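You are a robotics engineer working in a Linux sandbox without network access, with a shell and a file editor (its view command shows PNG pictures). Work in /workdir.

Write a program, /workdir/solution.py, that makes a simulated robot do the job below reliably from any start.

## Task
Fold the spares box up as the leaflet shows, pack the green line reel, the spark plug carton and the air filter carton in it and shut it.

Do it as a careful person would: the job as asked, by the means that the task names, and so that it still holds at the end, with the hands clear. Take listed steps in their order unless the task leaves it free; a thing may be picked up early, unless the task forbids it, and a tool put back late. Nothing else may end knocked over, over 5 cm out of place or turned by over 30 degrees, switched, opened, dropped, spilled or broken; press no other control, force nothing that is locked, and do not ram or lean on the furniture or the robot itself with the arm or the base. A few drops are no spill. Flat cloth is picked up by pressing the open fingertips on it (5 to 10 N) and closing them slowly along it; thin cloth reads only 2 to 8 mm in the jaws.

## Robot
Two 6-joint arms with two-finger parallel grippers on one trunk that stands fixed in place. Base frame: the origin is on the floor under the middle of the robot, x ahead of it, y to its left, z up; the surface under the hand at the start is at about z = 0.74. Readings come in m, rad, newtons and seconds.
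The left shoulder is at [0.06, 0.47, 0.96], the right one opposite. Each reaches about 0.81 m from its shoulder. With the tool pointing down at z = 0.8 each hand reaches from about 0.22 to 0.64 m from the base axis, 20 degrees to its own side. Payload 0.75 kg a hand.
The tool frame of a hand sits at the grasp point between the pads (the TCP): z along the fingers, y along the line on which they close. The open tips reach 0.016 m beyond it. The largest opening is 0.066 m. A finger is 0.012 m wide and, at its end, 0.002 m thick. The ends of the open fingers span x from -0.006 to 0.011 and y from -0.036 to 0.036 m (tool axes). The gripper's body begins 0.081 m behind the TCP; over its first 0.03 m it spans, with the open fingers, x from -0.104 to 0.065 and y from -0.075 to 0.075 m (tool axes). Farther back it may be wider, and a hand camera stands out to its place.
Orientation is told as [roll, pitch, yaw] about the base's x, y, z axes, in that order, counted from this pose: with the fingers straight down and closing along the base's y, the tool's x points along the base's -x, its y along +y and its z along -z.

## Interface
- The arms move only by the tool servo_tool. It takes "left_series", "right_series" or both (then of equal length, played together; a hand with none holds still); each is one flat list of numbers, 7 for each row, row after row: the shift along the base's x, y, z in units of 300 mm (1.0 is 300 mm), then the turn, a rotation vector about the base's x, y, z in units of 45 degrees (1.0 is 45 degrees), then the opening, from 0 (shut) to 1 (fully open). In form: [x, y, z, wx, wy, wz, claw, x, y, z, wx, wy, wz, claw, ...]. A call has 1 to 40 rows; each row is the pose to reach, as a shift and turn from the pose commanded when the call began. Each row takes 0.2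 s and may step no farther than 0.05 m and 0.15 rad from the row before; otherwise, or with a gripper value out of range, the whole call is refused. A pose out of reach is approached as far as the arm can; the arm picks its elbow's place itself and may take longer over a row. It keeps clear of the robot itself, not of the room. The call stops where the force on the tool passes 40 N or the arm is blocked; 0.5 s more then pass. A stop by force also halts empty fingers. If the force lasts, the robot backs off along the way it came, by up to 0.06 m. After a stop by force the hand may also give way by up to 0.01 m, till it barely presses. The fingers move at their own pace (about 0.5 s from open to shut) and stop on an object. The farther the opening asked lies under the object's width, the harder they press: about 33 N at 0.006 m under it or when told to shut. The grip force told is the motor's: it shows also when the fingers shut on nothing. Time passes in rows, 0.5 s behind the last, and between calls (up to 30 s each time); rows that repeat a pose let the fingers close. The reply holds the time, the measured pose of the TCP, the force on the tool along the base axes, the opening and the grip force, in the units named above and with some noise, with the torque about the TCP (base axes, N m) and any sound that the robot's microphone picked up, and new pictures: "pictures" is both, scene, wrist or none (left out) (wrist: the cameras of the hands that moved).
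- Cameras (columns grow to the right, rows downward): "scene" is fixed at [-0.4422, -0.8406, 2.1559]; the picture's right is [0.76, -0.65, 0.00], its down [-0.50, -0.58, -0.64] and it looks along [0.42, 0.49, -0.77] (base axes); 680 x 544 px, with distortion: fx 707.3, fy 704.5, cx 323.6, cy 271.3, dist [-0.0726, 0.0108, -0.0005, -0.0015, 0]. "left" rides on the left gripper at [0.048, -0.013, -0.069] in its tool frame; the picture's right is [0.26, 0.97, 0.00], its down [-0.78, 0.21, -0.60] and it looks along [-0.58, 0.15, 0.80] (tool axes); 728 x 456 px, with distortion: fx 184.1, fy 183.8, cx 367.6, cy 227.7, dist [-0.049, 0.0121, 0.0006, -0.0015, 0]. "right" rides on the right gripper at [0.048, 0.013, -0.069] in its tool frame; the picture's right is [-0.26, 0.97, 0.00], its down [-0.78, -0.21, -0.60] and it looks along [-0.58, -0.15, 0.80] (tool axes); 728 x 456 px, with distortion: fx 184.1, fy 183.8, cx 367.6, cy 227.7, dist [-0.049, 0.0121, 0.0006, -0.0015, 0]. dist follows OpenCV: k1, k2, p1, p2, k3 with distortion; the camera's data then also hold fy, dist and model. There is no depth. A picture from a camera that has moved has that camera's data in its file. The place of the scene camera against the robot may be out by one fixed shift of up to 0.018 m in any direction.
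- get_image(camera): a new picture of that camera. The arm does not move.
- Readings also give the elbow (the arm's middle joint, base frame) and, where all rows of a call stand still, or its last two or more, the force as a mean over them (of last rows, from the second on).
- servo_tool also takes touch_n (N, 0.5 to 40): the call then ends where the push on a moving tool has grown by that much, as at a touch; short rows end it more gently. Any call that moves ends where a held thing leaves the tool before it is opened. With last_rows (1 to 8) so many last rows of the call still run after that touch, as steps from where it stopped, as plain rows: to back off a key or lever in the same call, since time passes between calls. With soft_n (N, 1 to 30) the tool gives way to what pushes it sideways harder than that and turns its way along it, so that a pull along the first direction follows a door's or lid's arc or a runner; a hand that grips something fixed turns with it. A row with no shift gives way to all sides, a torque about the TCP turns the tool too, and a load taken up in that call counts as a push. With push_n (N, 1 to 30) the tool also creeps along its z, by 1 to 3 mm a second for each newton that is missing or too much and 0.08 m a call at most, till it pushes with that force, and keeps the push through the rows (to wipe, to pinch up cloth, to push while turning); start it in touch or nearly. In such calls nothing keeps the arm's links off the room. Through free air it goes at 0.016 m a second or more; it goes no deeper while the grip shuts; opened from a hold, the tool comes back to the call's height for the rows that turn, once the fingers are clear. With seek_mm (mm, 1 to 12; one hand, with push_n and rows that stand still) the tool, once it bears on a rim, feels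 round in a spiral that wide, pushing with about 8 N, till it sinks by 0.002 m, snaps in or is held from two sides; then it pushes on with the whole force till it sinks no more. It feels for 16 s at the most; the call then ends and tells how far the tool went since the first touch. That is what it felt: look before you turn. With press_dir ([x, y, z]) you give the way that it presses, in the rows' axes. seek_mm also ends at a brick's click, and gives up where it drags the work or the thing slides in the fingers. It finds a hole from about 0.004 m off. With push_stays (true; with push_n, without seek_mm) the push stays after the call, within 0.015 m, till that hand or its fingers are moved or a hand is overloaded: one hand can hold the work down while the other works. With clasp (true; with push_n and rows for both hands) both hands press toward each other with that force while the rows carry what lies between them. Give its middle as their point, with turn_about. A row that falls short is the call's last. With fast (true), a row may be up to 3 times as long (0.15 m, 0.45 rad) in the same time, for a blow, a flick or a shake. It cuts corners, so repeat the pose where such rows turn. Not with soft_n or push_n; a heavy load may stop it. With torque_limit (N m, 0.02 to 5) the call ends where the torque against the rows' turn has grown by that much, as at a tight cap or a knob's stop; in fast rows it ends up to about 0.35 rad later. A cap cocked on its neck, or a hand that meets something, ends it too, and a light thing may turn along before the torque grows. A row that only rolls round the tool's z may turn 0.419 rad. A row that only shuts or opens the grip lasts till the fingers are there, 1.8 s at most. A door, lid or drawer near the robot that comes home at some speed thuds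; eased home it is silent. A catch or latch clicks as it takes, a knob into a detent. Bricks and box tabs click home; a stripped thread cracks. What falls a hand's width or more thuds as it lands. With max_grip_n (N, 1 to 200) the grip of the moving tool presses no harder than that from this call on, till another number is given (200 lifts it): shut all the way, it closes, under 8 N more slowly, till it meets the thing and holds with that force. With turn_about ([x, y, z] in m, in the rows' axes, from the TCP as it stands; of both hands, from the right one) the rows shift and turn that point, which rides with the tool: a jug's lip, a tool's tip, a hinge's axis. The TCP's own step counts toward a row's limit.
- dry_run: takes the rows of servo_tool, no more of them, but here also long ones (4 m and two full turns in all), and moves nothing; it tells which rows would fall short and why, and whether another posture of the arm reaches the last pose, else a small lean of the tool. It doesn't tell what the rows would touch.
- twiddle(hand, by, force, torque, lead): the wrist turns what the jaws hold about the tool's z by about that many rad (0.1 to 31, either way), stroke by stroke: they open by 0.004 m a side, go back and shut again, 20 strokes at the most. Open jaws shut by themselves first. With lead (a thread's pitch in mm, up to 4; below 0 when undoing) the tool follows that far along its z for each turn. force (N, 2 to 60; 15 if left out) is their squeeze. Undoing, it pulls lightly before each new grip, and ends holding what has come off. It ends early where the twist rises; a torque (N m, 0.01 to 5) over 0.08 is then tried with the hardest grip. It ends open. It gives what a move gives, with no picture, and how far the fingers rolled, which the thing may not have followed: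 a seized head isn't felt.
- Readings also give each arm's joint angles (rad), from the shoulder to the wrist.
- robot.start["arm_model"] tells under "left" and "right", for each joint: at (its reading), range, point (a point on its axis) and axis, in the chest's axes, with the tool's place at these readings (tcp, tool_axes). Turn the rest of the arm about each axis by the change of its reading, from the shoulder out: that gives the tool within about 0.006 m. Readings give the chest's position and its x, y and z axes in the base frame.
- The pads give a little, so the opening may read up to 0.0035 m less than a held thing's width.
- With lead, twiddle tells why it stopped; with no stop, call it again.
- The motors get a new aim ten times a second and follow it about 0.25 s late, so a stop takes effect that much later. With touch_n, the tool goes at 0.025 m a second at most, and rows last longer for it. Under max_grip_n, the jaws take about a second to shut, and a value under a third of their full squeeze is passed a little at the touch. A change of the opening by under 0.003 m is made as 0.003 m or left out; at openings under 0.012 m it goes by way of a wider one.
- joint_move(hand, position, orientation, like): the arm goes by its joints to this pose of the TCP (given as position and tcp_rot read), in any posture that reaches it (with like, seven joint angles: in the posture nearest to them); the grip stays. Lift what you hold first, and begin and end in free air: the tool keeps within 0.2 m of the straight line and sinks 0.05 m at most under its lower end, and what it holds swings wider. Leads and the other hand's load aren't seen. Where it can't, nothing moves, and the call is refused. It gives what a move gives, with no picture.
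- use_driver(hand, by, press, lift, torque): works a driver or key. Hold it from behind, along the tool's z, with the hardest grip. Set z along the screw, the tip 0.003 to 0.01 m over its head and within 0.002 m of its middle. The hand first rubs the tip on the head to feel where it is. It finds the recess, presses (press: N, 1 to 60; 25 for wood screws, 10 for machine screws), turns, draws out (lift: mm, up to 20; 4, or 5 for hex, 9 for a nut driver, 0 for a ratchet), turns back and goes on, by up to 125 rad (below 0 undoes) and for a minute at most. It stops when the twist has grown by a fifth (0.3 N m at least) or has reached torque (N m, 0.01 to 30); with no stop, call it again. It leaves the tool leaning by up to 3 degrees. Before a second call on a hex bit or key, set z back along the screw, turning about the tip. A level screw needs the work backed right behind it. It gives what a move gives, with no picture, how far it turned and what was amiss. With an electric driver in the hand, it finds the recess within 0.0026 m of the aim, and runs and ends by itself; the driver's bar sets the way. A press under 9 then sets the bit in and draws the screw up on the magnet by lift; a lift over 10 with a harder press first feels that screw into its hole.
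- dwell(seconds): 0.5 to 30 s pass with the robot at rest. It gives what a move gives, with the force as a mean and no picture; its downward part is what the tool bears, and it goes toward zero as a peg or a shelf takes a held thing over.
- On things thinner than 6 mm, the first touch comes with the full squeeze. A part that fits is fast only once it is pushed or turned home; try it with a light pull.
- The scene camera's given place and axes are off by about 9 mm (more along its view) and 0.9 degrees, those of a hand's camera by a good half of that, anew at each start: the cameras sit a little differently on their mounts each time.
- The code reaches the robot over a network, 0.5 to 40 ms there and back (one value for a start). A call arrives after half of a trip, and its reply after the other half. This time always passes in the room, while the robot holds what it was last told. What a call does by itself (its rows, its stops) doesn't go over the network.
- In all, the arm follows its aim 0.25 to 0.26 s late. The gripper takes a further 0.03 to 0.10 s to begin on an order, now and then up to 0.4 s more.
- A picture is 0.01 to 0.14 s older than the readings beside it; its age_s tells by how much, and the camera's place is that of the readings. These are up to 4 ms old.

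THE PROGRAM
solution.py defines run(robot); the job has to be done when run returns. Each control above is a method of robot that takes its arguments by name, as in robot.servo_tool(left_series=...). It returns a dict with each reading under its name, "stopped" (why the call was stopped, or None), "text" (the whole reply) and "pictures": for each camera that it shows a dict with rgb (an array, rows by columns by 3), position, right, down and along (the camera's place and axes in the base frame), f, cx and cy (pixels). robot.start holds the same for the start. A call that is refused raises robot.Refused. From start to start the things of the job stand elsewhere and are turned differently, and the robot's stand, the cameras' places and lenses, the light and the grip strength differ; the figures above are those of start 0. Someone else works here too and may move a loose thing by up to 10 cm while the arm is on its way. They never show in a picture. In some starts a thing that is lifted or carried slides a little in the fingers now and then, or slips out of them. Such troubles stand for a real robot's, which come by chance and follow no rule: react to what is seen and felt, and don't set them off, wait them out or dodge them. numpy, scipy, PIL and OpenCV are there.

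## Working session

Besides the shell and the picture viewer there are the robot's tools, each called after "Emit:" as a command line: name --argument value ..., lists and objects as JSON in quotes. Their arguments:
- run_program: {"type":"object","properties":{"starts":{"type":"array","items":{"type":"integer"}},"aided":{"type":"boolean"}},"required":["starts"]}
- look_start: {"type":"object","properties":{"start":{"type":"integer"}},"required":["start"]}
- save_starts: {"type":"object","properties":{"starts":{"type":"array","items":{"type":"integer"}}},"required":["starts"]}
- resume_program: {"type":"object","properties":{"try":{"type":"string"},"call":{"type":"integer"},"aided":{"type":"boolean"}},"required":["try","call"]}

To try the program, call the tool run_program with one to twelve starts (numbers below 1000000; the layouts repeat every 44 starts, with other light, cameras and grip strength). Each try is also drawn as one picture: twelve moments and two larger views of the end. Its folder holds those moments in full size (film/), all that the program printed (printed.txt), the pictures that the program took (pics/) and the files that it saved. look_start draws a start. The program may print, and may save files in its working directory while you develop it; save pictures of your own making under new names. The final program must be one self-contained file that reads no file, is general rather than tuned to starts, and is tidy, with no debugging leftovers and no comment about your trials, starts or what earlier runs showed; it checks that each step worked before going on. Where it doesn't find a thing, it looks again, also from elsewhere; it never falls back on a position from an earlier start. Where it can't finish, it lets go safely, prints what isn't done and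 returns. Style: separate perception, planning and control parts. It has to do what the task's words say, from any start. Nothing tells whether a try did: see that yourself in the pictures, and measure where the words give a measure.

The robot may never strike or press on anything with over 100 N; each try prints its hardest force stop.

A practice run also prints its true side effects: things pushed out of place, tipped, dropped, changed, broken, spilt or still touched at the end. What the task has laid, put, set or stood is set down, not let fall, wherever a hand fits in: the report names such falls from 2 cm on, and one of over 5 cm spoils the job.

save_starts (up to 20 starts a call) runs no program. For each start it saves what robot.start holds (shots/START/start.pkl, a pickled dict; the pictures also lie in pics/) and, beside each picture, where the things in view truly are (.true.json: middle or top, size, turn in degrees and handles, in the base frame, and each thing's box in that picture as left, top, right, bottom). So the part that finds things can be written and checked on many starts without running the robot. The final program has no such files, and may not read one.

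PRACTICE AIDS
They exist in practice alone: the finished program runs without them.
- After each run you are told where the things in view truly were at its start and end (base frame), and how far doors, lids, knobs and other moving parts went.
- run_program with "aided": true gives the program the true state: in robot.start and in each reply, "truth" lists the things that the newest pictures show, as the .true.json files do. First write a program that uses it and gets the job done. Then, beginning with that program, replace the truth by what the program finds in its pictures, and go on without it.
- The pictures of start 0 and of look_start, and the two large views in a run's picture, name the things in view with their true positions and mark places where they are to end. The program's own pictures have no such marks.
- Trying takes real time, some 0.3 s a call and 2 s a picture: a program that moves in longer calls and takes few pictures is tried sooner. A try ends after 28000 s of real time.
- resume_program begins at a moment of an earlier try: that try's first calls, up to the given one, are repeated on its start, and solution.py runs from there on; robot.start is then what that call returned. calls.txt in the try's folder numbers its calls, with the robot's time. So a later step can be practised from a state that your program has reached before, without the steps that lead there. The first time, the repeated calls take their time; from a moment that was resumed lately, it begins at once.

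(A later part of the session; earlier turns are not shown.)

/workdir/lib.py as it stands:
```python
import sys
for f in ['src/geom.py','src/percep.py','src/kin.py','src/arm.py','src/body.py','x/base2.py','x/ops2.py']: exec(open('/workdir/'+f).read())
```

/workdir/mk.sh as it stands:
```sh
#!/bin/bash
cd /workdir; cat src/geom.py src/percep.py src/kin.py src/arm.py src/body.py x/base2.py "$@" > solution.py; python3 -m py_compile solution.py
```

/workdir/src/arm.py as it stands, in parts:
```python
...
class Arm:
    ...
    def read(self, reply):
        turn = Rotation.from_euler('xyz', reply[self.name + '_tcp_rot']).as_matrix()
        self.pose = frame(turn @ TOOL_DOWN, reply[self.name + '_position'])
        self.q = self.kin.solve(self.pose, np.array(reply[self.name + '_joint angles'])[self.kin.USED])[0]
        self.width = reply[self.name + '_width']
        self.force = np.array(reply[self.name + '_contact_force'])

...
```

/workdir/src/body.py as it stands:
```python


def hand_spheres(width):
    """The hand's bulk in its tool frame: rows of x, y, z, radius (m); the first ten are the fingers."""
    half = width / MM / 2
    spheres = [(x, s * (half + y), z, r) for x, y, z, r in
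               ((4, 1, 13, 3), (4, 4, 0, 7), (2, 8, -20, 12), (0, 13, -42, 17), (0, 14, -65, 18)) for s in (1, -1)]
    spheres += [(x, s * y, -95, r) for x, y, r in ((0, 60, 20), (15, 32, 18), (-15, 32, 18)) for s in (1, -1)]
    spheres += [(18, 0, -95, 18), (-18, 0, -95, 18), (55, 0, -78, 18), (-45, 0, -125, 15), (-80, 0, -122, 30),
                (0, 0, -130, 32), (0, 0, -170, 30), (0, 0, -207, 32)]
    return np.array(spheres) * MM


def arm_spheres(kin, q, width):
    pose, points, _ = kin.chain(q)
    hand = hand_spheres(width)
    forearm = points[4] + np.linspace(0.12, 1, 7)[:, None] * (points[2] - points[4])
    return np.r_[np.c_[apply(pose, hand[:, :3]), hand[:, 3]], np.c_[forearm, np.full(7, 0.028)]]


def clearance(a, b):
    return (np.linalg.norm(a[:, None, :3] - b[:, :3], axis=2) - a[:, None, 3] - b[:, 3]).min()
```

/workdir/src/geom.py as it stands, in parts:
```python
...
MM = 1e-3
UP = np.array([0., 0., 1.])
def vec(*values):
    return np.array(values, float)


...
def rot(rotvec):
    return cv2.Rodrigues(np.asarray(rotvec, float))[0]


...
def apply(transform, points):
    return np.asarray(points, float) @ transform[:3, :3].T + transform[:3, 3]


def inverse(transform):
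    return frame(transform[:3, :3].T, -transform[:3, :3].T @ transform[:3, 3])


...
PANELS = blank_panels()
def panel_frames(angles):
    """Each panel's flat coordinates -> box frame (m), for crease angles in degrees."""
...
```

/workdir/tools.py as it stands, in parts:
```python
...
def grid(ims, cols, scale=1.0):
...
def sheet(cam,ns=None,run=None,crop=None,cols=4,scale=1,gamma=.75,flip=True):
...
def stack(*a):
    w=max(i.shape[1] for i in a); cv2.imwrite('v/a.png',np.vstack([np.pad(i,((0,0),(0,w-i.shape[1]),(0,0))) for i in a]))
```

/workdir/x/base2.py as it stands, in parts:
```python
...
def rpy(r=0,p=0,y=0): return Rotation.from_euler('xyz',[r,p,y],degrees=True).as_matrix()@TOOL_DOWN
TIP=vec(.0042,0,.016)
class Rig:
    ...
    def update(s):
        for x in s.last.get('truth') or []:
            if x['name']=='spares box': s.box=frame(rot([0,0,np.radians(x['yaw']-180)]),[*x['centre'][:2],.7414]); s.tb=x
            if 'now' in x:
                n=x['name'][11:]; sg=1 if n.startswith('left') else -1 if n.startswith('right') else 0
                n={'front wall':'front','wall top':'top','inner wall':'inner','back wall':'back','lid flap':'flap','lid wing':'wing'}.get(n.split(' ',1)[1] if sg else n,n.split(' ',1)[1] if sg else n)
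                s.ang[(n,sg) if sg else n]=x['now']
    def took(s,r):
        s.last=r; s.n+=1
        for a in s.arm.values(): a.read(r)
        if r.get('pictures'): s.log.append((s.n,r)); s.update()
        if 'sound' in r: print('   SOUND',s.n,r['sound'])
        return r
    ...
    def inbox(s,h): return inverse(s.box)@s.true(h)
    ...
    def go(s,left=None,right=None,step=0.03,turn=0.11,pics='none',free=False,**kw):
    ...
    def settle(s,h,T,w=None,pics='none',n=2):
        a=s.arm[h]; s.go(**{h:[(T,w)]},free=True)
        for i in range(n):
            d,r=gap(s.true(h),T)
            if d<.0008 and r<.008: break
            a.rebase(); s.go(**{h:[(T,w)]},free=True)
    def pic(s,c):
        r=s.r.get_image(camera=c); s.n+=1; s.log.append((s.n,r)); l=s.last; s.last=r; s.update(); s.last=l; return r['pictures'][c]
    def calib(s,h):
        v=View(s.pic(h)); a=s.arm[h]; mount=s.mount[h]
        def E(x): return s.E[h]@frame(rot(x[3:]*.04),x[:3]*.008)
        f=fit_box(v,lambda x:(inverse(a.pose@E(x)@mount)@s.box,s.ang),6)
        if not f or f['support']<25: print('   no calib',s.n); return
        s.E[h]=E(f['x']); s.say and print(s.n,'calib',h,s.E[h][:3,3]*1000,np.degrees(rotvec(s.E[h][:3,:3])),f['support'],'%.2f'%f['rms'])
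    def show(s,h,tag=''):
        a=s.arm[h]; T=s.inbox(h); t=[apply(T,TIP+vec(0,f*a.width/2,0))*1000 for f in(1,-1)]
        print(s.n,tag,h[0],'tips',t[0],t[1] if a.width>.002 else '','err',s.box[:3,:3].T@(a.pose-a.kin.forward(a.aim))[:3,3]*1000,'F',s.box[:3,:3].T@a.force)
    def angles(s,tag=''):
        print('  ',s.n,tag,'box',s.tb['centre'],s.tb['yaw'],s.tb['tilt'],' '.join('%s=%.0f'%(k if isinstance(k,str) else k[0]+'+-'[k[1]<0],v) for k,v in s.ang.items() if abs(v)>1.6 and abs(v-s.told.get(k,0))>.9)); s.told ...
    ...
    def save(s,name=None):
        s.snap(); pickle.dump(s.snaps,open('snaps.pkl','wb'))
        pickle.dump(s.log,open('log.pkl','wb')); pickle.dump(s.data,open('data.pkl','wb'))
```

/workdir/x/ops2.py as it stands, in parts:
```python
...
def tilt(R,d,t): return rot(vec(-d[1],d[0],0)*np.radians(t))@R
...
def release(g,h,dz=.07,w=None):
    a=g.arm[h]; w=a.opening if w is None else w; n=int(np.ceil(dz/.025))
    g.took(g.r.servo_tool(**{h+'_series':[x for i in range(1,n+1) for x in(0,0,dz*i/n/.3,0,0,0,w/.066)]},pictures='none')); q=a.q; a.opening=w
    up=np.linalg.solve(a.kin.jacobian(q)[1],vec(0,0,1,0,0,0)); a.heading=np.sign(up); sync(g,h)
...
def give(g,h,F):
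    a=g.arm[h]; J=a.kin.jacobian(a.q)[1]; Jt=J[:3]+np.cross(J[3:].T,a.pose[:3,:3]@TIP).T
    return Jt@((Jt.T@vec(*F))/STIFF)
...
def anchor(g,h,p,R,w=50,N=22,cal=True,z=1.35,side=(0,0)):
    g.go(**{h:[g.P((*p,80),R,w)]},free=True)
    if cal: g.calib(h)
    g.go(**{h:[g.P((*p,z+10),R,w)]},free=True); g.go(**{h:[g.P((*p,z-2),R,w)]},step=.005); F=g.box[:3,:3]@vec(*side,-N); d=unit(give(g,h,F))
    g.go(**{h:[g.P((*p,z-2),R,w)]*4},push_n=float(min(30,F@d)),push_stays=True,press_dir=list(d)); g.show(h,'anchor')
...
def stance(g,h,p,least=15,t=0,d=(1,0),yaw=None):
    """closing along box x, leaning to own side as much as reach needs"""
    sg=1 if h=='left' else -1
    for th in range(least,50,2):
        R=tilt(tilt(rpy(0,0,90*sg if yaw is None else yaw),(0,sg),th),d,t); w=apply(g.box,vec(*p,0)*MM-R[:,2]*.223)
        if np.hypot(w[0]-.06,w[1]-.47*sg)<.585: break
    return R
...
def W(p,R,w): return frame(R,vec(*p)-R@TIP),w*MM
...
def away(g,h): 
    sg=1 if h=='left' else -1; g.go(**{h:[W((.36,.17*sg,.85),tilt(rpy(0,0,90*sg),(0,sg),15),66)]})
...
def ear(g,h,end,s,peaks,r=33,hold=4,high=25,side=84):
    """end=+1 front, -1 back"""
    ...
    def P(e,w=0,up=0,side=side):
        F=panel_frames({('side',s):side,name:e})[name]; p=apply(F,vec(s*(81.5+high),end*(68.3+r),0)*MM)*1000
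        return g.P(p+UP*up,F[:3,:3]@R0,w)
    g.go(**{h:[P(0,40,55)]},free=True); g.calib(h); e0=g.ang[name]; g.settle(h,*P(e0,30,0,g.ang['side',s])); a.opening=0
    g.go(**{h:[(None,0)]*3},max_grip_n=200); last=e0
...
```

```bash
cd /workdir; cat >> x/ops2.py <<'E'
def ridge_anchor(g,h='left',side=-6,N=18):
    R=tilt(rpy(0,0,90),(0,1),38); anchor(g,h,(0,68),R,w=50,N=N,z=48,side=(0,side))
def lid_flick(g,h='right',F=8,top=55):
    d=vec(0,1); R=tilt(rpy(0,0,0),d,-20); f=-1 if (R[:2,1]@d)>0 else 1; w=66; L=134.3
    def P(x,z,F=0,N=0):
        T,ww=g.P((0,-116.5-x,z),R,w,f); T[:3,3]+=give(g,h,g.box[:3,:3]@vec(*d*F,-N)); return T,ww
    g.go(**{h:[P(L+5,65)]},free=True); g.calib(h); g.settle(h,*P(L+6,8))
    g.go(**{h:[P(L+5,-4.5)]},step=.004); zt=max(-4.,apply(g.inbox(h),TIP+vec(0,f*w*MM/2,0))[2]*1000)
    g.go(**{h:[P(L-2,zt-1,3)]*3+[P(L-4,zt,F,4)]*3},step=.008); g.show(h,'pre')
    g.go(**{h:[P(L*np.cos(a)-4,L*np.sin(a)+zt,F*(1-.5*a)) for a in np.radians(np.arange(4,top+1,4))]},step=.012,pics='wrist'); g.angles('top'); g.r.dwell(seconds=2)
    g.go(**{h:[P(L*np.cos(a)+3,L*np.sin(a)-4) for a in np.radians([top-10,top-20,top-30])]+[P(L+10,50),P(L+25,90)]},step=.02,pics='wrist'); g.angles('set')
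def lid_point(g,back,lid,s,lean,off=0,F=(0,0),h='right'):
    p=apply(panel_frames({'back':back,'lid':lid})['lid'],vec(0,-116.5-s,-1.35-off)*MM)*1000
    T,w=g.P(p,tilt(rpy(0,0,0),(0,-1),lean),0); T[:3,3]+=give(g,h,g.box[:3,:3]@vec(0,F[0],-F[1])); return T,w
def lid_sweep(g,h='right'):
    b,l=g.ang['back'],g.ang['lid']; P=lambda *a,**k: lid_point(g,*a,**k)
    g.go(**{h:[P(b,l,160,35,-20),P(b,l,155,35,20)]},free=True); g.calib(h); way=[P(b,l,122,35,18)]
    for k in np.linspace(0,1,8)[1:]: way.append(P(b+(50-b)*k,l+(40-l)*k,122-8*k,35-5*k,max(0,18-30*k)))
    g.go(**{h:way},step=.015,pics='wrist'); g.show(h); g.angles()
    for b,l,s,lean in((70,43,110,25),(85,48,108,20),(90,60,108,18)):
        g.go(**{h:[P(b,l,s,lean,F=(1,1))]},step=.012,pics='wrist'); g.show(h); g.angles()
E
cat > x/e17.py <<'E'
def run(robot):
    g=Rig(robot,8,'053_start8')
    for s in(1,-1):
        away(g,'right'); anchor(g,'left',(-25*s,13),stance(g,'left',(0,15),25),w=40,N=20); ear(g,'right',-1,s,(153,)); release(g,'left')
    ridge_anchor(g); lid_flick(g); lid_sweep(g); release(g,'left',.03); away(g,'left'); h='right'
    for l,F in((75,1),(90,2),(92,8),(92,18)):
        g.go(right=[lid_point(g,90,l,112,15,F=(1,F))]*3,step=.008,pics='wrist'); g.show(h); g.angles()
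    g.go(right=[lid_point(g,90,90,112,15,60)],step=.008,pics='wrist'); g.angles('off'); g.r.dwell(seconds=3); g.pic('scene'); g.angles('end')
    g.save()
E
sed -i "s/        if 'sound' in r: print('   SOUND',s.n,r\['sound'\])/        if 'heard' in r.get('text',''): print('   SOUND',s.n,r.get('heard'))/" x/base2.py; grep -n SOUND x/base2.py; ./mk.sh x/ops2.py x/e17.py
```

```text
41:        if 'heard' in r.get('text',''): print('   SOUND',s.n,r.get('heard'))
```

Emit:
resume_program --try "053_start8" --call 388 --aided true

```text
start 8: the program ran to its end; ended at 598 s after 64 calls; force stops 0; side effects: none; picture: runs/054_start8/film.png
truly, at the start (base frame, m): spares box middle [0.425, -0.163, 0.741], turned -169.0 degrees; green line reel middle [0.348, 0.196, 0.749], turned -109.0 degrees; spares box inside top [0.425, -0.165, 0.743], turned -169.0 degrees; spark plug carton middle [0.446, 0.175, 0.749], turned -116.0 degrees; air filter carton middle [0.539, 0.202, 0.748], turned -74.0 degrees; spares box inner wall middle [0.397, -0.02, 0.741], turned to 0.0 degrees (shut 90.0, open 0.0); spares box right side middle [0.323, -0.183, 0.741], turned to 0.0 degrees (shut 90.0, open 0.0); spares box right front ear middle [0.304, -0.088, 0.741], turned to -0.0 degrees (shut 90.0, open 0.0); spares box wall top middle [0.402, -0.045, 0.741], turned to -0.0 degrees (shut 90.0, open 0.0); spares box front wall middle [0.407, -0.071, 0.741], turned to -0.0 degrees (shut 90.0, open 0.0); spares box right back ear middle [0.341, -0.275, 0.741], turned to 0.0 degrees (shut 90.0, open 0.0); spares box left front ear middle [0.509, -0.048, 0.741], turned to -0.0 degrees (shut 90.0, open 0.0); spares box back wall middle [0.443, -0.256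, 0.741], turned to -0.0 degrees (shut 90.0, open 0.0); spares box left side middle [0.527, -0.143, 0.741], turned to 0.0 degrees (shut 90.0, open 0.0); spares box right lid wing middle [0.369, -0.364, 0.741], turned to 0.0 degrees (shut 90.0, open 0.0); spares box left back ear middle [0.545, -0.235, 0.741], turned to 0.0 degrees (shut 90.0, open 0.0)
truly, at the end (base frame, m): spares box middle [0.366, 0.047, 0.741], turned 179.0 degrees; green line reel middle [0.268, 0.31, 0.749], turned -109.0 degrees; spares box inside top [0.366, 0.046, 0.743], turned 179.0 degrees; spark plug carton middle [0.343, 0.301, 0.749], turned -89.0 degrees; air filter carton middle [0.42, 0.288, 0.748], turned -89.0 degrees; spares box wall top middle [0.366, 0.116, 0.787], turned to 85.6 degrees (shut 90.0, open 0.0); spares box inner wall middle [0.366, 0.112, 0.765], turned to 93.5 degrees (shut 90.0, open 0.0); spares box front wall middle [0.367, 0.119, 0.764], turned to 89.4 degrees (shut 90.0, open 0.0); spares box left front ear middle [0.42, 0.115, 0.765], turned to 89.6 degrees (shut 90.0, open 0.0); spares box right front ear middle [0.313, 0.116, 0.765], turned to 89.6 degrees (shut 90.0, open 0.0); spares box left side middle [0.447, 0.046, 0.764], turned to 89.0 degrees (shut 90.0, open 0.0); spares box right side middle [0.284, 0.048, 0.764], turned to 89.0 degrees (shut 90.0, open 0.0); spares box left back ear middle [0.421, -0.024, 0.764], turned to 85.5 degrees (shut 90.0, open 0.0); spares box right back ear middle [0.308, -0.023, 0.764], turned to 82.9 degrees (shut 90.0, open 0.0); spares box back wall middle [0.364, -0.047, 0.742], turned to 0.0 degrees (shut 90.0, open 0.0); spares box left lid wing middle [0.437, -0.125, 0.788], turned to 100.8 degrees (shut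 90.0, open 0.0)
truly, parts that move: spares box inner wall turns from 90 (shut) to 0 (open) degrees: 0 at the start, 0 to 120.1 on the way, 93.5 at the end; spares box right side turns from 90 (shut) to 0 (open) degrees: 0 at the start, 0 to 89.4 on the way, 89 at the end; spares box right front ear turns from 90 (shut) to 0 (open) degrees: -0 at the start, -0 to 90.9 on the way, 89.6 at the end; spares box wall top turns from 90 (shut) to 0 (open) degrees: -0 at the start, -0 to 90.3 on the way, 85.6 at the end; spares box front wall turns from 90 (shut) to 0 (open) degrees: -0 at the start, -0 to 90.6 on the way, 89.4 at the end; spares box right back ear turns from 90 (shut) to 0 (open) degrees: 0 at the start, -12.3 to 142.9 on the way, 82.9 at the end; spares box left front ear turns from 90 (shut) to 0 (open) degrees: -0 at the start, -0 to 90.9 on the way, 89.6 at the end; spares box back wall turns from 90 (shut) to 0 (open) degrees: -0 at the start, -0.6 to -0 on the way, 0 at the end
resumed 487.1 487.1
6 anchor l tips [-40.4   7.3   5.6] [-1.3  7.6  6.6] err [ 3.8 -5.3  6.5] F [ 1.3 -0.2 16.7]
13  r tips [ 65.6 -47.5  23.1] [ 63.1 -48.8  23.4] err [-2.4 -5.4 -3.2] F [-11.6 -15.5   2.4]
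   13 e153 w 2.9 box [0.377, 0.031, 0.741] 175.0 0 back ear+=147 flap=101
   IK miss right 0.042
   14 set box [0.378, 0.032, 0.742] 175.0 0 inner=93 top=86 back ear+=86
22 anchor l tips [9.5 6.1 7.3] [50.5  6.5  8.4] err [ 4.8 -6.5  8.1] F [ 0.7 -2.5 15.5]
28  r tips [-59.6 -51.3  24.8] [-56.2 -53.3  25.2] err [ 12.1 -11.   -1.6] F [ 1.7 -3.1  6.9]
   28 e153 w 4.0 box [0.375, 0.039, 0.741] 177.0 0 back ear-=143
   29 set box [0.375, 0.04, 0.741] 178.0 0 back ear-=83
36 anchor l tips [-24.1  66.3  49.1] [25.9 67.2 49.6] err [ 0.7 -1.2  3.1] F [ 1.1  5.1 16.2]
43 pre r tips [   3.2 -185.1   27. ] [   2.2 -247.2    4.9] err [  8.5 -10.7   2.3] F [ -3.7 -10.3   1.1]
   44 top box [0.371, 0.046, 0.741] 179.0 0 front=91 front ear-=91 front ear+=91 lid=54 flap=110
   45 set box [0.371, 0.046, 0.741] 179.0 0 lid=22 flap=102
48  r tips [  -2.4 -101.2  147.1]  err [-2.4 -0.3 -1.3] F [-3.  -3.9 -1. ]
   48  box [0.371, 0.045, 0.741] 179.0 0 lid=27
49  r tips [ -4.5 -45.  141.3]  err [-2.8 -0.8 -1.9] F [-4.3 -4.7 -0.1]
   49  box [0.371, 0.045, 0.741] 179.0 0 
50  r tips [ -4.5  -3.2 120.8]  err [-2.6 -1.2 -2.9] F [-3.9 -6.6  0.2]
   50  box [0.371, 0.045, 0.741] 179.0 0 
51  r tips [-4.7 21.4 96. ]  err [-2.6 -0.9 -3. ] F [-3.9 -7.  -0.2]
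   51  box [0.371, 0.045, 0.741] 179.0 0 
   NEAR 55 3
55  r tips [ 0.6 33.7 70.3]  err [-2.2 -1.7 -3.9] F [-5.3 -9.1  0.4]
   55  box [0.366, 0.047, 0.741] 179.0 0 front=89 front ear+=90
   NEAR 56 3
56  r tips [-4.8 37.8 36.4]  err [-2.2 -2.7 -7. ] F [-3.4 -5.8  0.2]
   56  box [0.366, 0.047, 0.741] 179.0 0 
57  r tips [-8.  34.  18.6]  err [ -3.6  -1.8 -10.4] F [ 5.8  9.3 -2.5]
   57  box [0.366, 0.047, 0.741] 179.0 0 
58  r tips [-10.8  25.1   2.6]  err [-2.9 -2.2 -9.3] F [ 5.1  9.2 -2.7]
   58  box [0.366, 0.047, 0.741] 179.0 0 
   NEAR 59 -2
   59 off box [0.366, 0.047, 0.741] 179.0 0 front ear-=90
   60 end box [0.366, 0.047, 0.741] 179.0 0
```

```bash
cd /workdir; sed -n '428,440p' runs/054_start8/calls.txt; python3 -c "
from tools import *
stack(sheet('right',[44,45,47,48],crop=(64,0,664,456),cols=2,scale=.9))"
```

```text
428 557.4 s get_image
429 558.6 s servo_tool
430 559.3 s servo_tool
431 560.0 s servo_tool
432 561.3 s servo_tool
433 563.4 s servo_tool
434 566.7 s servo_tool
435 569.2 s dwell
436 571.8 s servo_tool
437 573.3 s servo_tool
438 573.3 s get_image
439 577.7 s servo_tool
440 579.2 s servo_tool
```

View /workdir/v/a.png

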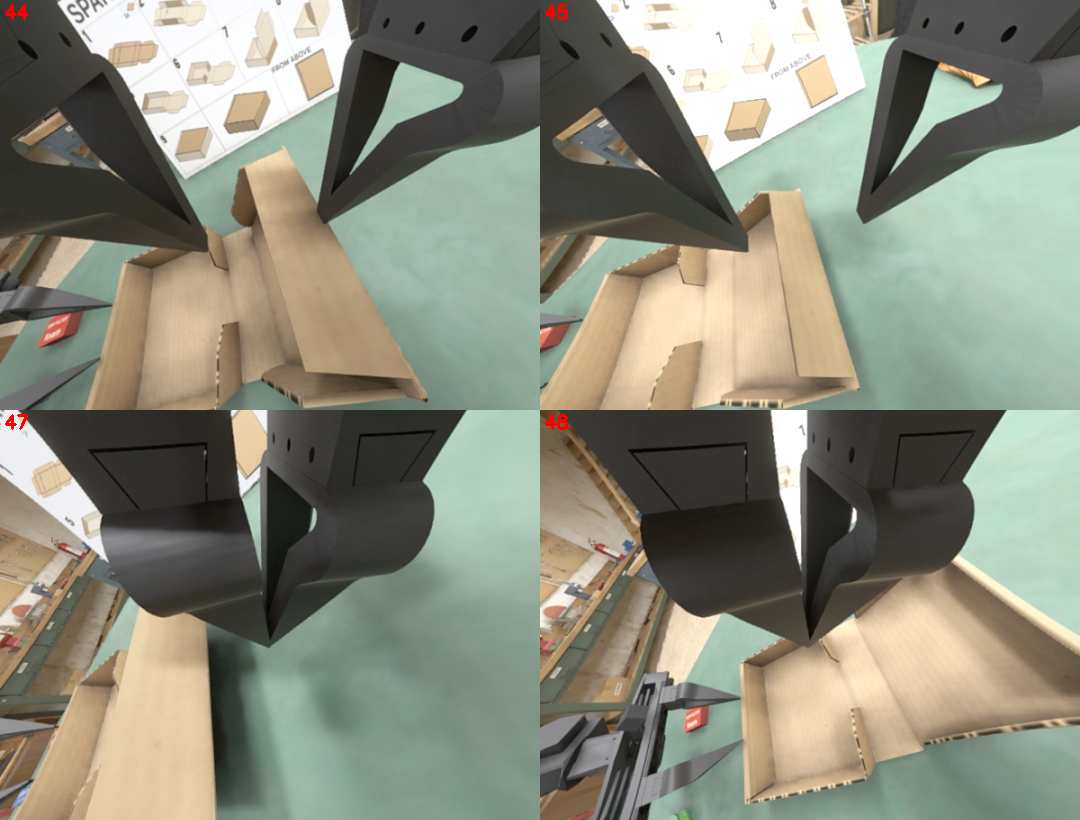

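```bash
cd /workdir; cat > x/e17.py <<'E'
def run(robot):
    g=Rig(robot,8,'054_start8'); h='right'; P=lambda *a,**k: lid_point(g,*a,**k)
    g.go(right=[P(0,22,120,45,14),P(0,35,115,45,6),P(0,50,110,45),P(0,60,105,42)],step=.015,pics='wrist'); g.show(h); g.angles()
    for b,l,s,lean in((12,60,100,38),(25,58,100,34),(45,55,100,28),(65,52,100,24),(85,52,100,20),(90,62,102,18)):
        g.go(**{h:[P(b,l,s,lean,F=(1,0))]},step=.012,pics='wrist'); g.show(h); g.angles()
    release(g,'left',.03); g.go(left=[W((.36,.24,.85),tilt(rpy(0,0,90),(0,1),30),66)])
    for l,F in((75,1),(90,2),(92,8),(92,18)):
        g.go(right=[lid_point(g,90,l,108,15,F=(1,F))]*3,step=.008,pics='wrist'); g.show(h); g.angles()
    g.go(right=[lid_point(g,90,90,108,15,60)],step=.008,pics='wrist'); g.angles('off'); g.r.dwell(seconds=3); g.pic('scene'); g.angles('end')
    g.save()
E
./mk.sh x/ops2.py x/e17.py
```

```text
(no output)
```

Emit:
resume_program --try "054_start8" --call 437 --aided true

```text
start 8: the program ran to its end; ended at 600 s after 17 calls; force stops 0; side effects: none; picture: runs/055_start8/film.png
truly, at the start (base frame, m): spares box middle [0.425, -0.163, 0.741], turned -169.0 degrees; green line reel middle [0.348, 0.196, 0.749], turned -109.0 degrees; spares box inside top [0.425, -0.165, 0.743], turned -169.0 degrees; spark plug carton middle [0.446, 0.175, 0.749], turned -116.0 degrees; air filter carton middle [0.539, 0.202, 0.748], turned -74.0 degrees; spares box inner wall middle [0.397, -0.02, 0.741], turned to 0.0 degrees (shut 90.0, open 0.0); spares box right side middle [0.323, -0.183, 0.741], turned to 0.0 degrees (shut 90.0, open 0.0); spares box right front ear middle [0.304, -0.088, 0.741], turned to -0.0 degrees (shut 90.0,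 open 0.0); spares box wall top middle [0.402, -0.045, 0.741], turned to -0.0 degrees (shut 90.0, open 0.0); spares box front wall middle [0.407, -0.071, 0.741], turned to -0.0 degrees (shut 90.0, open 0.0); spares box right back ear middle [0.341, -0.275, 0.741], turned to 0.0 degrees (shut 90.0, open 0.0); spares box left front ear middle [0.509, -0.048, 0.741], turned to -0.0 degrees (shut 90.0, open 0.0); spares box back wall middle [0.443, -0.256, 0.741], turned to -0.0 degrees (shut 90.0, open 0.0); spares box left side middle [0.527, -0.143, 0.741], turned to 0.0 degrees (shut 90.0, open 0.0); spares box right lid wing middle [0.369, -0.364, 0.741], turned to 0.0 degrees (shut 90.0, open 0.0); spares box left back ear middle [0.545, -0.235, 0.741], turned to 0.0 degrees (shut 90.0, open 0.0)
truly, at the end (base frame, m): spares box middle [0.369, 0.046, 0.741], turned 179.0 degrees; green line reel middle [0.268, 0.31, 0.749], turned -109.0 degrees; spares box inside top [0.369, 0.044, 0.743], turned 179.0 degrees; spark plug carton middle [0.343, 0.301, 0.749], turned -89.0 degrees; air filter carton middle [0.42, 0.288, 0.748], turned -89.0 degrees; spares box wall top middle [0.369, 0.114, 0.787], turned to 85.6 degrees (shut 90.0, open 0.0); spares box inner wall middle [0.369, 0.11, 0.765], turned to 93.5 degrees (shut 90.0, open 0.0); spares box front wall middle [0.369, 0.117, 0.764], turned to 89.4 degrees (shut 90.0, open 0.0); spares box left front ear middle [0.423, 0.113, 0.765], turned to 89.6 degrees (shut 90.0, open 0.0); spares box right front ear middle [0.316, 0.115, 0.765], turned to 89.6 degrees (shut 90.0, open 0.0); spares box left side middle [0.45, 0.045, 0.764], turned to 89.0 degrees (shut 90.0, open 0.0); spares box right side middle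 [0.287, 0.047, 0.764], turned to 89.0 degrees (shut 90.0, open 0.0); spares box left back ear middle [0.424, -0.024, 0.764], turned to 87.7 degrees (shut 90.0, open 0.0); spares box right back ear middle [0.311, -0.024, 0.764], turned to 85.8 degrees (shut 90.0, open 0.0); spares box back wall middle [0.367, -0.048, 0.747], turned to 13.6 degrees (shut 90.0, open 0.0); spares box left lid wing middle [0.441, -0.092, 0.82], turned to 101.0 degrees (shut 90.0, open 0.0)
truly, parts that move: spares box inner wall turns from 90 (shut) to 0 (open) degrees: 0 at the start, 0 to 93.5 on the way, 93.5 at the end; spares box right side turns from 90 (shut) to 0 (open) degrees: 0 at the start, 0 to 89.4 on the way, 89 at the end; spares box right front ear turns from 90 (shut) to 0 (open) degrees: -0 at the start, -0 to 90.9 on the way, 89.6 at the end; spares box wall top turns from 90 (shut) to 0 (open) degrees: -0 at the start, -0 to 88.4 on the way, 85.6 at the end; spares box front wall turns from 90 (shut) to 0 (open) degrees: -0 at the start, -0 to 90.6 on the way, 89.4 at the end; spares box right back ear turns from 90 (shut) to 0 (open) degrees: 0 at the start, -12.3 to 142.9 on the way, 85.8 at the end; spares box left front ear turns from 90 (shut) to 0 (open) degrees: -0 at the start, -0 to 90.9 on the way, 89.6 at the end; spares box back wall turns from 90 (shut) to 0 (open) degrees: -0 at the start, -0.1 to 13.6 on the way, 13.6 at the end
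resumed 573.3 573.3
1  r tips [   1.7 -170.6   90.9]  err [ 1.6 -0.4  0.7] F [ 1.3 -0.4 -2.4]
   1  box [0.371, 0.046, 0.741] 179.0 0 back=9 lid=52
2  r tips [  -0.1 -147.1  104.3]  err [ 0.6 -0.8 -0.2] F [-1.  -1.4 -3.2]
   2  box [0.371, 0.046, 0.742] 179.0 0 back=14 lid=61
3  r tips [  -1.  -126.8  117. ]  err [ 0.  -2.5 -1.7] F [-3.8 -5.  -0.1]
   3  box [0.371, 0.046, 0.742] 179.0 0 lid=72
4  r tips [ -1.2 -88.4 128.7]  err [-0.1 -2.5 -2.4] F [-4.1 -4.6  1.5]
   4  box [0.371, 0.046, 0.742] 179.0 0 lid=92
5  r tips [  0.8 -49.1 127.8]  err [ 2.1 -5.3 -3.2] F [-3.5 -7.7  0.8]
   5  box [0.371, 0.045, 0.742] 179.0 0 lid=89 wing+=104 wing-=105
6  r tips [ -0.7  -5.2 112.2]  err [ 0.9 -3.5 -2.5] F [-4.2 -7.5  0.3]
   6  box [0.371, 0.045, 0.742] 179.0 0 lid=98 wing+=112 wing-=113
7  r tips [-5.  17.9 90.8]  err [-3.1 -1.6 -3.9] F [-4.3 -8.7  0.3]
   7  box [0.371, 0.045, 0.741] 179.0 0 back ear+=88 back ear-=86 lid=46
11  r tips [-2.5 31.  70.2]  err [-2.3 -1.4 -3. ] F [-4.4 -6.9  0.6]
   11  box [0.369, 0.046, 0.741] 179.0 0 front=89 front ear+=90 wing+=101
12  r tips [-5.2 34.4 37. ]  err [-2.5 -2.1 -6.5] F [-4.6 -7.7  1. ]
   12  box [0.369, 0.046, 0.741] 179.0 0 
13  r tips [-7.2 30.8 20.2]  err [-2.8 -1.  -9. ] F [ 5.1  8.8 -2.2]
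   13  box [0.369, 0.046, 0.741] 179.0 0 
14  r tips [-10.9  20.7   2.2]  err [ -3.   -2.7 -10. ] F [ 5.7  8.9 -2.5]
   14  box [0.369, 0.046, 0.741] 179.0 0 wing-=101
   15 off box [0.369, 0.046, 0.741] 179.0 0 
   16 end box [0.369, 0.046, 0.741] 179.0 0 front ear-=90
```

```bash
cd /workdir
python3 - <<'E'
s=open('x/ops2.py').read()
s=s.replace("""        return g.P(p+UP*up,F[:3,:3]@R0,w)
""","""        for b in sorted(range(-30,31,1),key=abs):
            T,ww=g.P(p+UP*up,F[:3,:3]@R0@rot(vec(0,np.radians(b),0)),w); c=T[:3,3]-.207*T[:3,2]
            if np.hypot(c[0]-.06,c[1]-(.47 if h=='left' else -.47))<.57: break
        return T,ww
""")
open('x/ops2.py','w').write(s)
E
cat > x/e17.py <<'E'
def run(robot):
    g=Rig(robot,8,'053_start8'); h='right'; P=lambda *a,**k: lid_point(g,*a,**k)
    for s in(1,-1):
        away(g,'right'); anchor(g,'left',(-25*s,13),stance(g,'left',(0,15),25),w=40,N=20); ear(g,'right',-1,s,(168,),r=42,high=30,side=89); release(g,'left')
    ridge_anchor(g); lid_flick(g); b,l=g.ang['back'],g.ang['lid']; g.go(**{h:[P(b,l,160,35,-20),P(b,l,155,45,20)]},free=True); g.calib(h)
    g.go(right=[P(0,22,120,45,14),P(0,35,115,45,6),P(0,50,110,45),P(0,60,105,42)],step=.015,pics='wrist'); g.show(h); g.angles()
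    for b,l,s,lean in((25,58,100,34),(45,55,100,28),(65,52,100,24),(85,52,100,20),(90,62,102,18)):
        g.go(**{h:[P(b,l,s,lean,F=(1,0))]},step=.012,pics='wrist'); g.show(h); g.angles()
    release(g,'left',.03); g.go(left=[W((.36,.24,.85),tilt(rpy(0,0,90),(0,1),30),66)])
    for l,F in((75,1),(90,2),(92,8),(92,18)):
        g.go(right=[lid_point(g,90,l,108,15,F=(1,F))]*3,step=.008,pics='wrist'); g.show(h); g.angles()
    g.go(right=[lid_point(g,90,90,108,15,60)],step=.008,pics='wrist'); g.angles('off'); g.r.dwell(seconds=3); g.pic('scene'); g.angles('end')
    g.save()
E
./mk.sh x/ops2.py x/e17.py
```

```text
(no output)
```

Emit:
resume_program --try "053_start8" --call 388 --aided true

```text
start 8: the program crashed; ended at 594 s after 62 calls; force stops 0; side effects: spares box lid is still touched; picture: runs/056_start8/film.png
truly, at the start (base frame, m): spares box middle [0.425, -0.163, 0.741], turned -169.0 degrees; green line reel middle [0.348, 0.196, 0.749], turned -109.0 degrees; spares box inside top [0.425, -0.165, 0.743], turned -169.0 degrees; spark plug carton middle [0.446, 0.175, 0.749], turned -116.0 degrees; air filter carton middle [0.539, 0.202, 0.748], turned -74.0 degrees; spares box inner wall middle [0.397, -0.02, 0.741], turned to 0.0 degrees (shut 90.0, open 0.0); spares box right side middle [0.323, -0.183, 0.741], turned to 0.0 degrees (shut 90.0, open 0.0); spares box right front ear middle [0.304, -0.088, 0.741], turned to -0.0 degrees (shut 90.0, open 0.0); spares box wall top middle [0.402, -0.045, 0.741], turned to -0.0 degrees (shut 90.0, open 0.0); spares box front wall middle [0.407, -0.071, 0.741], turned to -0.0 degrees (shut 90.0, open 0.0); spares box right back ear middle [0.341, -0.275, 0.741],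 turned to 0.0 degrees (shut 90.0, open 0.0); spares box left front ear middle [0.509, -0.048, 0.741], turned to -0.0 degrees (shut 90.0, open 0.0); spares box back wall middle [0.443, -0.256, 0.741], turned to -0.0 degrees (shut 90.0, open 0.0); spares box left side middle [0.527, -0.143, 0.741], turned to 0.0 degrees (shut 90.0, open 0.0); spares box right lid wing middle [0.369, -0.364, 0.741], turned to 0.0 degrees (shut 90.0, open 0.0); spares box left back ear middle [0.545, -0.235, 0.741], turned to 0.0 degrees (shut 90.0, open 0.0)
truly, at the end (base frame, m): spares box middle [0.38, 0.086, 0.741], turned 176.0 degrees; green line reel middle [0.268, 0.31, 0.749], turned -109.0 degrees; spares box inside top [0.38, 0.084, 0.743], turned 176.0 degrees; spark plug carton middle [0.343, 0.301, 0.749], turned -89.0 degrees; air filter carton middle [0.42, 0.288, 0.748], turned -89.0 degrees; spares box lid flap middle [0.383, 0.118, 0.779], turned to 101.2 degrees (shut 90.0, open 0.0); spares box wall top middle [0.385, 0.154, 0.787], turned to 84.0 degrees (shut 90.0, open 0.0); spares box lid middle [0.378, 0.054, 0.787], turned to 117.8 degrees (shut 90.0, open 0.0); spares box inner wall middle [0.385, 0.15, 0.765], turned to 95.0 degrees (shut 90.0, open 0.0); spares box front wall middle [0.385, 0.157, 0.764], turned to 89.4 degrees (shut 90.0, open 0.0); spares box right front ear middle [0.332, 0.157, 0.765], turned to 89.9 degrees (shut 90.0, open 0.0); spares box right lid wing middle [0.314, 0.062, 0.776], turned to 134.2 degrees (shut 90.0, open 0.0); spares box left lid wing middle [0.444, 0.054, 0.776], turned to 134.1 degrees (shut 90.0, open 0.0); spares box right side middle [0.299, 0.091, 0.764], turned to 88.5 degrees (shut 90.0, open 0.0);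 spares box left side middle [0.462, 0.08, 0.764], turned to 88.5 degrees (shut 90.0, open 0.0); spares box right back ear middle [0.299, 0.048, 0.764], turned to 172.0 degrees (shut 90.0, open 0.0)
truly, parts that move: spares box inner wall turns from 90 (shut) to 0 (open) degrees: 0 at the start, 0 to 95 on the way, 95 at the end; spares box right side turns from 90 (shut) to 0 (open) degrees: 0 at the start, 0 to 89.4 on the way, 88.5 at the end; spares box right front ear turns from 90 (shut) to 0 (open) degrees: -0 at the start, -0 to 90.1 on the way, 89.9 at the end; spares box wall top turns from 90 (shut) to 0 (open) degrees: -0 at the start, -0 to 88.4 on the way, 84 at the end; spares box front wall turns from 90 (shut) to 0 (open) degrees: -0 at the start, -0 to 90.6 on the way, 89.4 at the end; spares box right back ear turns from 90 (shut) to 0 (open) degrees: 0 at the start, -12.1 to 172 on the way, 172 at the end; spares box left front ear turns from 90 (shut) to 0 (open) degrees: -0 at the start, -0 to 90 on the way, 89.9 at the end; spares box back wall turns from 90 (shut) to 0 (open) degrees: -0 at the start, -0.2 to 18.8 on the way, 18.8 at the end
, 0.04, 0.741] 176.0 0 front=91 lid=53 flap=115
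   43 set box [0.367, 0.04, 0.741] 176.0 0 lid=22 flap=102
   no calib 45
46  r tips [   0.4 -170.8   90.5]  err [ 0.4 -0.7  0.2] F [-0.5 -1.6 -2.8]
   46  box [0.367, 0.04, 0.741] 176.0 0 back=8 lid=51
47  r tips [  -2.2 -126.2  116. ]  err [-1.4 -1.5 -2.6] F [-4.  -4.6 -0.5]
   47  box [0.367, 0.04, 0.742] 176.0 0 back=19 lid=64
48  r tips [ -2.7 -88.6 127.8]  err [-1.7 -2.6 -3.2] F [-3.  -4.9  0.8]
   48  box [0.367, 0.04, 0.741] 176.0 0 lid=85
49  r tips [  0.6 -51.  126. ]  err [ 1.8 -5.9 -5. ] F [-2.  -6.9 -0.4]
   49  box [0.367, 0.04, 0.742] 176.0 0 lid=88 wing+=104 wing-=102
50  r tips [ -2.3  -6.3 109.8]  err [-0.9 -4.4 -4.8] F [-3.7 -6.7 -0.1]
   50  box [0.367, 0.04, 0.741] 176.0 0 lid=97 wing+=111 wing-=108
51  r tips [-2.1 15.9 90.2]  err [-0.5 -3.3 -4.4] F [-4.1 -7.7  0.3]
   51  box [0.367, 0.04, 0.741] 176.0 0 lid=107
55  r tips [-2.2 21.4 70.5]  err [-0.9 -1.7 -2.7] F [-3.5 -9.1  2.4]
   55  box [0.367, 0.05, 0.741] 176.0 0 front=89 lid=118
56  r tips [-1.4 26.2 61. ]  err [ 3.7  3.6 17.2] F [-3.3 -8.1 15. ]
   56  box [0.371, 0.064, 0.741] 176.0 0 side+=89 lid=119 wing+=127 wing-=127
57  r tips [-1.5 27.5 59.8]  err [ 6.1  7.1 30.6] F [ -4.3 -12.2  20.4]
   57  box [0.376, 0.076, 0.741] 176.0 0 inner=92 top=87 wing+=132 wing-=132
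   IK miss right 0.018
   IK miss right 0.018
   IK miss right 0.018
58  r tips [-1.1 28.  58.8]  err [ 6.   9.1 33.9] F [ 1.6 -2.9 23. ]
   58  box [0.38, 0.086, 0.741] 176.0 0 inner=95 top=84 wing+=134 wing-=134
   IK miss right 0.042
Traceback (most recent call last):
  File "solution.py", line 736, in run
    g.go(right=[lid_point(g,90,90,108,15,60)],step=.008,pics='wrist'); g.angles('off'); g.r.dwell(seconds=3); g.pic('scene'); g.angles('end')
    ~~~~^^^^^^^^^^^^^^^^^^^^^^^^^^^^^^^^^^^^^^^^^^^^^^^^^^^^^^^^^^^^^
  File "solution.py", line 494, in go
    s.took(s.r.servo_tool(pictures=pics if k+40>=n else 'none',**args,**kw))
           ~~~~~~~~~~~~~~^^^^^^^^^^^^^^^^^^^^^^^^^^^^^^^^^^^^^^^^^^^^^^^^^^
Refused: row 3 steps farther than a row can; nothing moved
```

```bash
cd /workdir; head -14 runs/056_start8/printed.txt; ls runs/056_start8/pics | tr '\n' ' '; python3 - <<'E'
import cv2,glob
from tools import *
f=sorted(glob.glob('runs/056_start8/pics/*_right.png'))
print(len(f)); ims=[cv2.imread(x)[::-1,::-1][40:440,124:604].copy() for x in f[:9]]
for i,x in zip(ims,f): cv2.putText(i,x[-13:-10],(4,18),0,.6,(0,0,255),2)
cv2.imwrite('v/a.png',grid(ims,3,.85))
E
```

```text
resumed 487.1 487.1
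6 anchor l tips [-41.4   8.    5.3] [-2.4  7.9  6.3] err [ 2.9 -4.7  6.2] F [ 2.   0.2 17.9]
   NEAR 13 8
13  r tips [ 69.8 -32.9  28.7] [ 66.3 -33.7  28.8] err [-5.1 -4.7 -1.3] F [ -8.4 -14.2   4.3]
   13 e168 w 3.6 box [0.373, 0.029, 0.741] 173.0 0 back ear+=159 side+=91 flap=101
   NEAR 14 2
   14 set box [0.373, 0.029, 0.741] 174.0 0 back ear+=93
22 anchor l tips [9.6 5.8 7.8] [50.6  6.2  9. ] err [ 4.9 -6.7  8.6] F [ 1.4 -3.8 14.6]
   NEAR 28 4
28  r tips [-65.4 -38.7  29.8] [-62.6 -39.4  29.8] err [ 9.7 -9.4 -0.5] F [ 1.6 -0.9  4.6]
   28 e168 w 2.9 box [0.372, 0.034, 0.741] 175.0 0 back ear-=160
   NEAR 29 4
   29 set box [0.372, 0.035, 0.741] 175.0 0 back ear-=93
36 anchor l tips [-24.7  65.8  50.4] [25.6 66.5 51. ] err [ 0.2 -1.8  4.4] F [ 0.4  5.1 16.6]
451_left.json 451_left.png 456_right.json 456_right.png 461_right.json 461_right.png 464_right.json 464_right.png 469_left.json 469_left.png 474_right.json 474_right.png 478_right.json 478_right.png 481_right.json 481_right.png 485_left.json 485_left.png 490_right.json 490_right.png 494_right.json 494_right.png 496_right.json 496_right.png 499_right.json 499_right.png 500_right.json 500_right.png 501_right.json 501_right.png 502_right.json 502_right.png 503_right.json 503_right.png 504_right.json 504_right.png 505_right.json 505_right.png 509_right.json 509_right.png 510_right.json 510_right.png 511_right.json 511_right.png 512_right.json 512_right.png 20
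```

View /workdir/v/a.png

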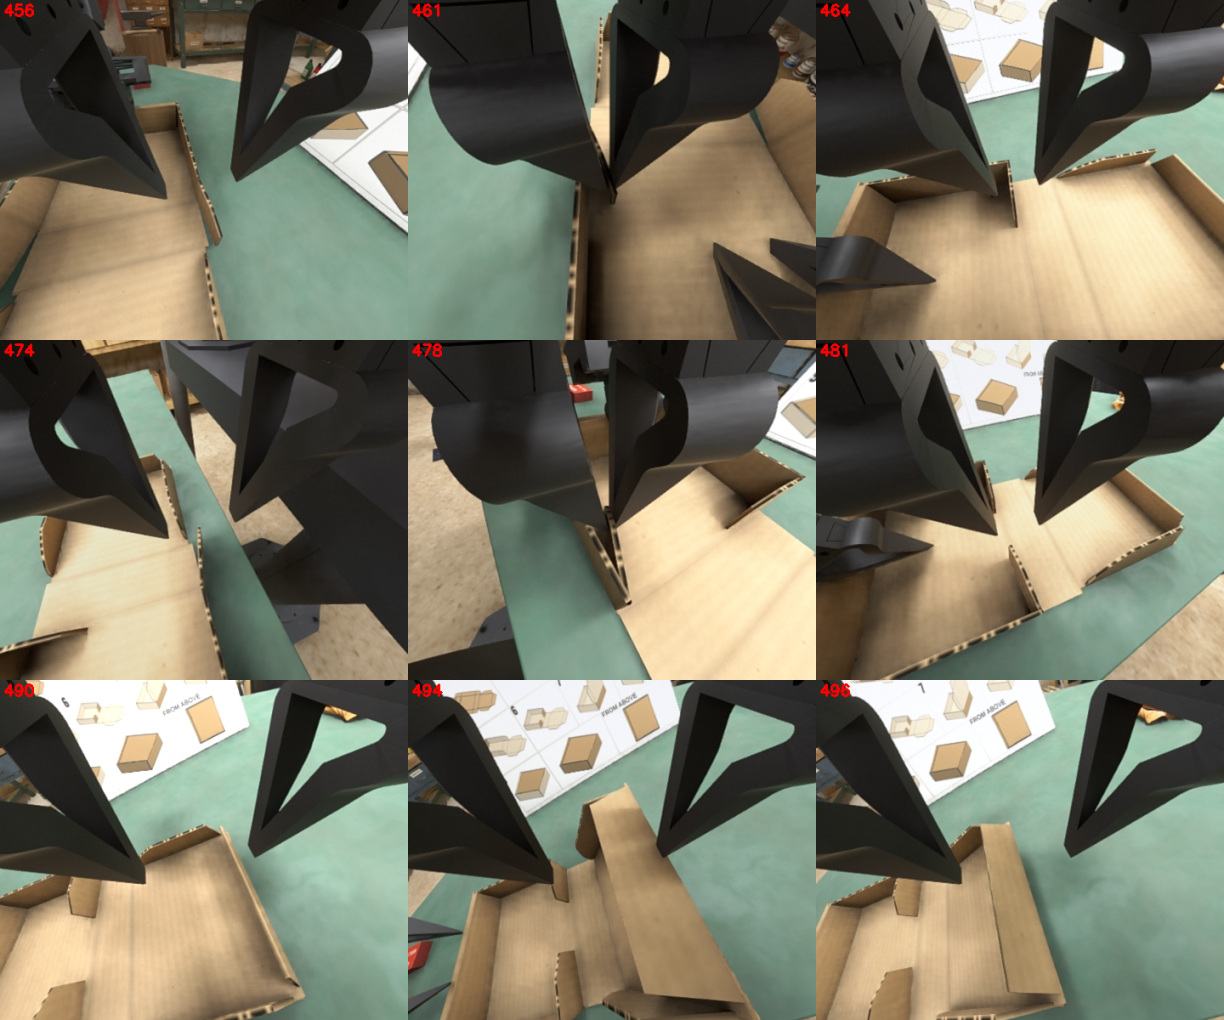

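```bash
cd /workdir; python3 - <<'E'
from tools import *
import pickle
L=pickle.load(open('runs/055_start8/log.pkl','rb'))
for n,r in L:
    d={x['name'][11:]:x['now'] for x in r['truth'] if 'now' in x}
    print(n,list(r['pictures']),{k:v for k,v in d.items() if 'back' in k or k=='lid'})
stack(sheet('right',[1,3,4,15],run='runs/055_start8',crop=(64,100,664,456),cols=2,scale=1.0))
E
```

```text
1 ['right'] {'lid': 52.5, 'back wall': 9.3}
2 ['right'] {'lid': 60.6, 'back wall': 13.6}
3 ['right'] {'lid': 71.7}
4 ['right'] {'lid': 91.5}
5 ['right'] {'lid': 88.7}
6 ['right'] {'lid': 98.1}
7 ['right'] {'left back ear': 87.8, 'right back ear': 85.9, 'back wall': 13.3, 'lid': 46.2}
11 ['right'] {'left back ear': 87.7, 'right back ear': 85.8, 'back wall': 13.6, 'lid': 45.4}
12 ['right'] {'left back ear': 87.7, 'right back ear': 85.8, 'back wall': 13.6, 'lid': 45.4}
13 ['right'] {'left back ear': 87.7, 'right back ear': 85.8, 'back wall': 13.6, 'lid': 45.4}
14 ['right'] {'right back ear': 85.8, 'left back ear': 87.7, 'back wall': 13.6, 'lid': 45.4}
15 ['right'] {'left back ear': 87.7, 'right back ear': 85.8, 'back wall': 13.6, 'lid': 45.4}
16 ['scene'] {'left back ear': 87.7, 'right back ear': 85.8, 'back wall': 13.6}
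```

View /workdir/v/a.png

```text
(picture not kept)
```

```bash
cd /workdir
python3 - <<'E'
s=open('x/base2.py').read()
s=s.replace("""                s.ang[(n,sg) if sg else n]=x['now']
""","""                s.ang[(n,sg) if sg else n]=x['now']
        T={x['name'][11:]:x for x in s.last.get('truth') or []}
        if 'lid' in T and 'back wall' not in T:
            c=apply(inverse(s.box),T['lid']['centre']); s.ang['back']=float(min(range(-5,100),key=lambda b:np.linalg.norm(apply(panel_frames({'back':b,'lid':s.ang['lid']})['lid'],vec(0,-.183,0))-c)))
""")
open('x/base2.py','w').write(s)
E
cat > t14.py <<'E'
exec(open('lib.py').read())
L=pickle.load(open('runs/055_start8/log.pkl','rb')); g=Rig.__new__(Rig); g.ang={}
for n,r in L[:7]: g.last=r; g.update(); print(n,g.ang['back'],g.ang['lid'])
o=np.array(PANELS['wing',1][3],float); P=np.concatenate([np.linspace(a,b,20) for a,b in zip(o,o[1:])]); P=np.c_[P,0*P[:,0]]*MM
for b in range(0,91,10):
    for l in range(0,121,2):
        Q=apply(panel_frames({'back':b,'lid':l,('wing',1):101})['wing',1],P)*1000
        if ((abs(Q[:,1]+68.3)<1.35)&(Q[:,2]<44.5)).any(): break
    print(b,l,end='; ')
E
python3 t14.py
```

```text
1 9.3 52.5
2 13.6 60.6
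3 15.0 71.7
4 14.0 91.5
5 35.0 88.7
6 44.0 98.1
7 13.3 46.2
0 102; 10 94; 20 86; 30 80; 40 72; 50 66; 60 60; 70 54; 80 56; 90 114; 
```

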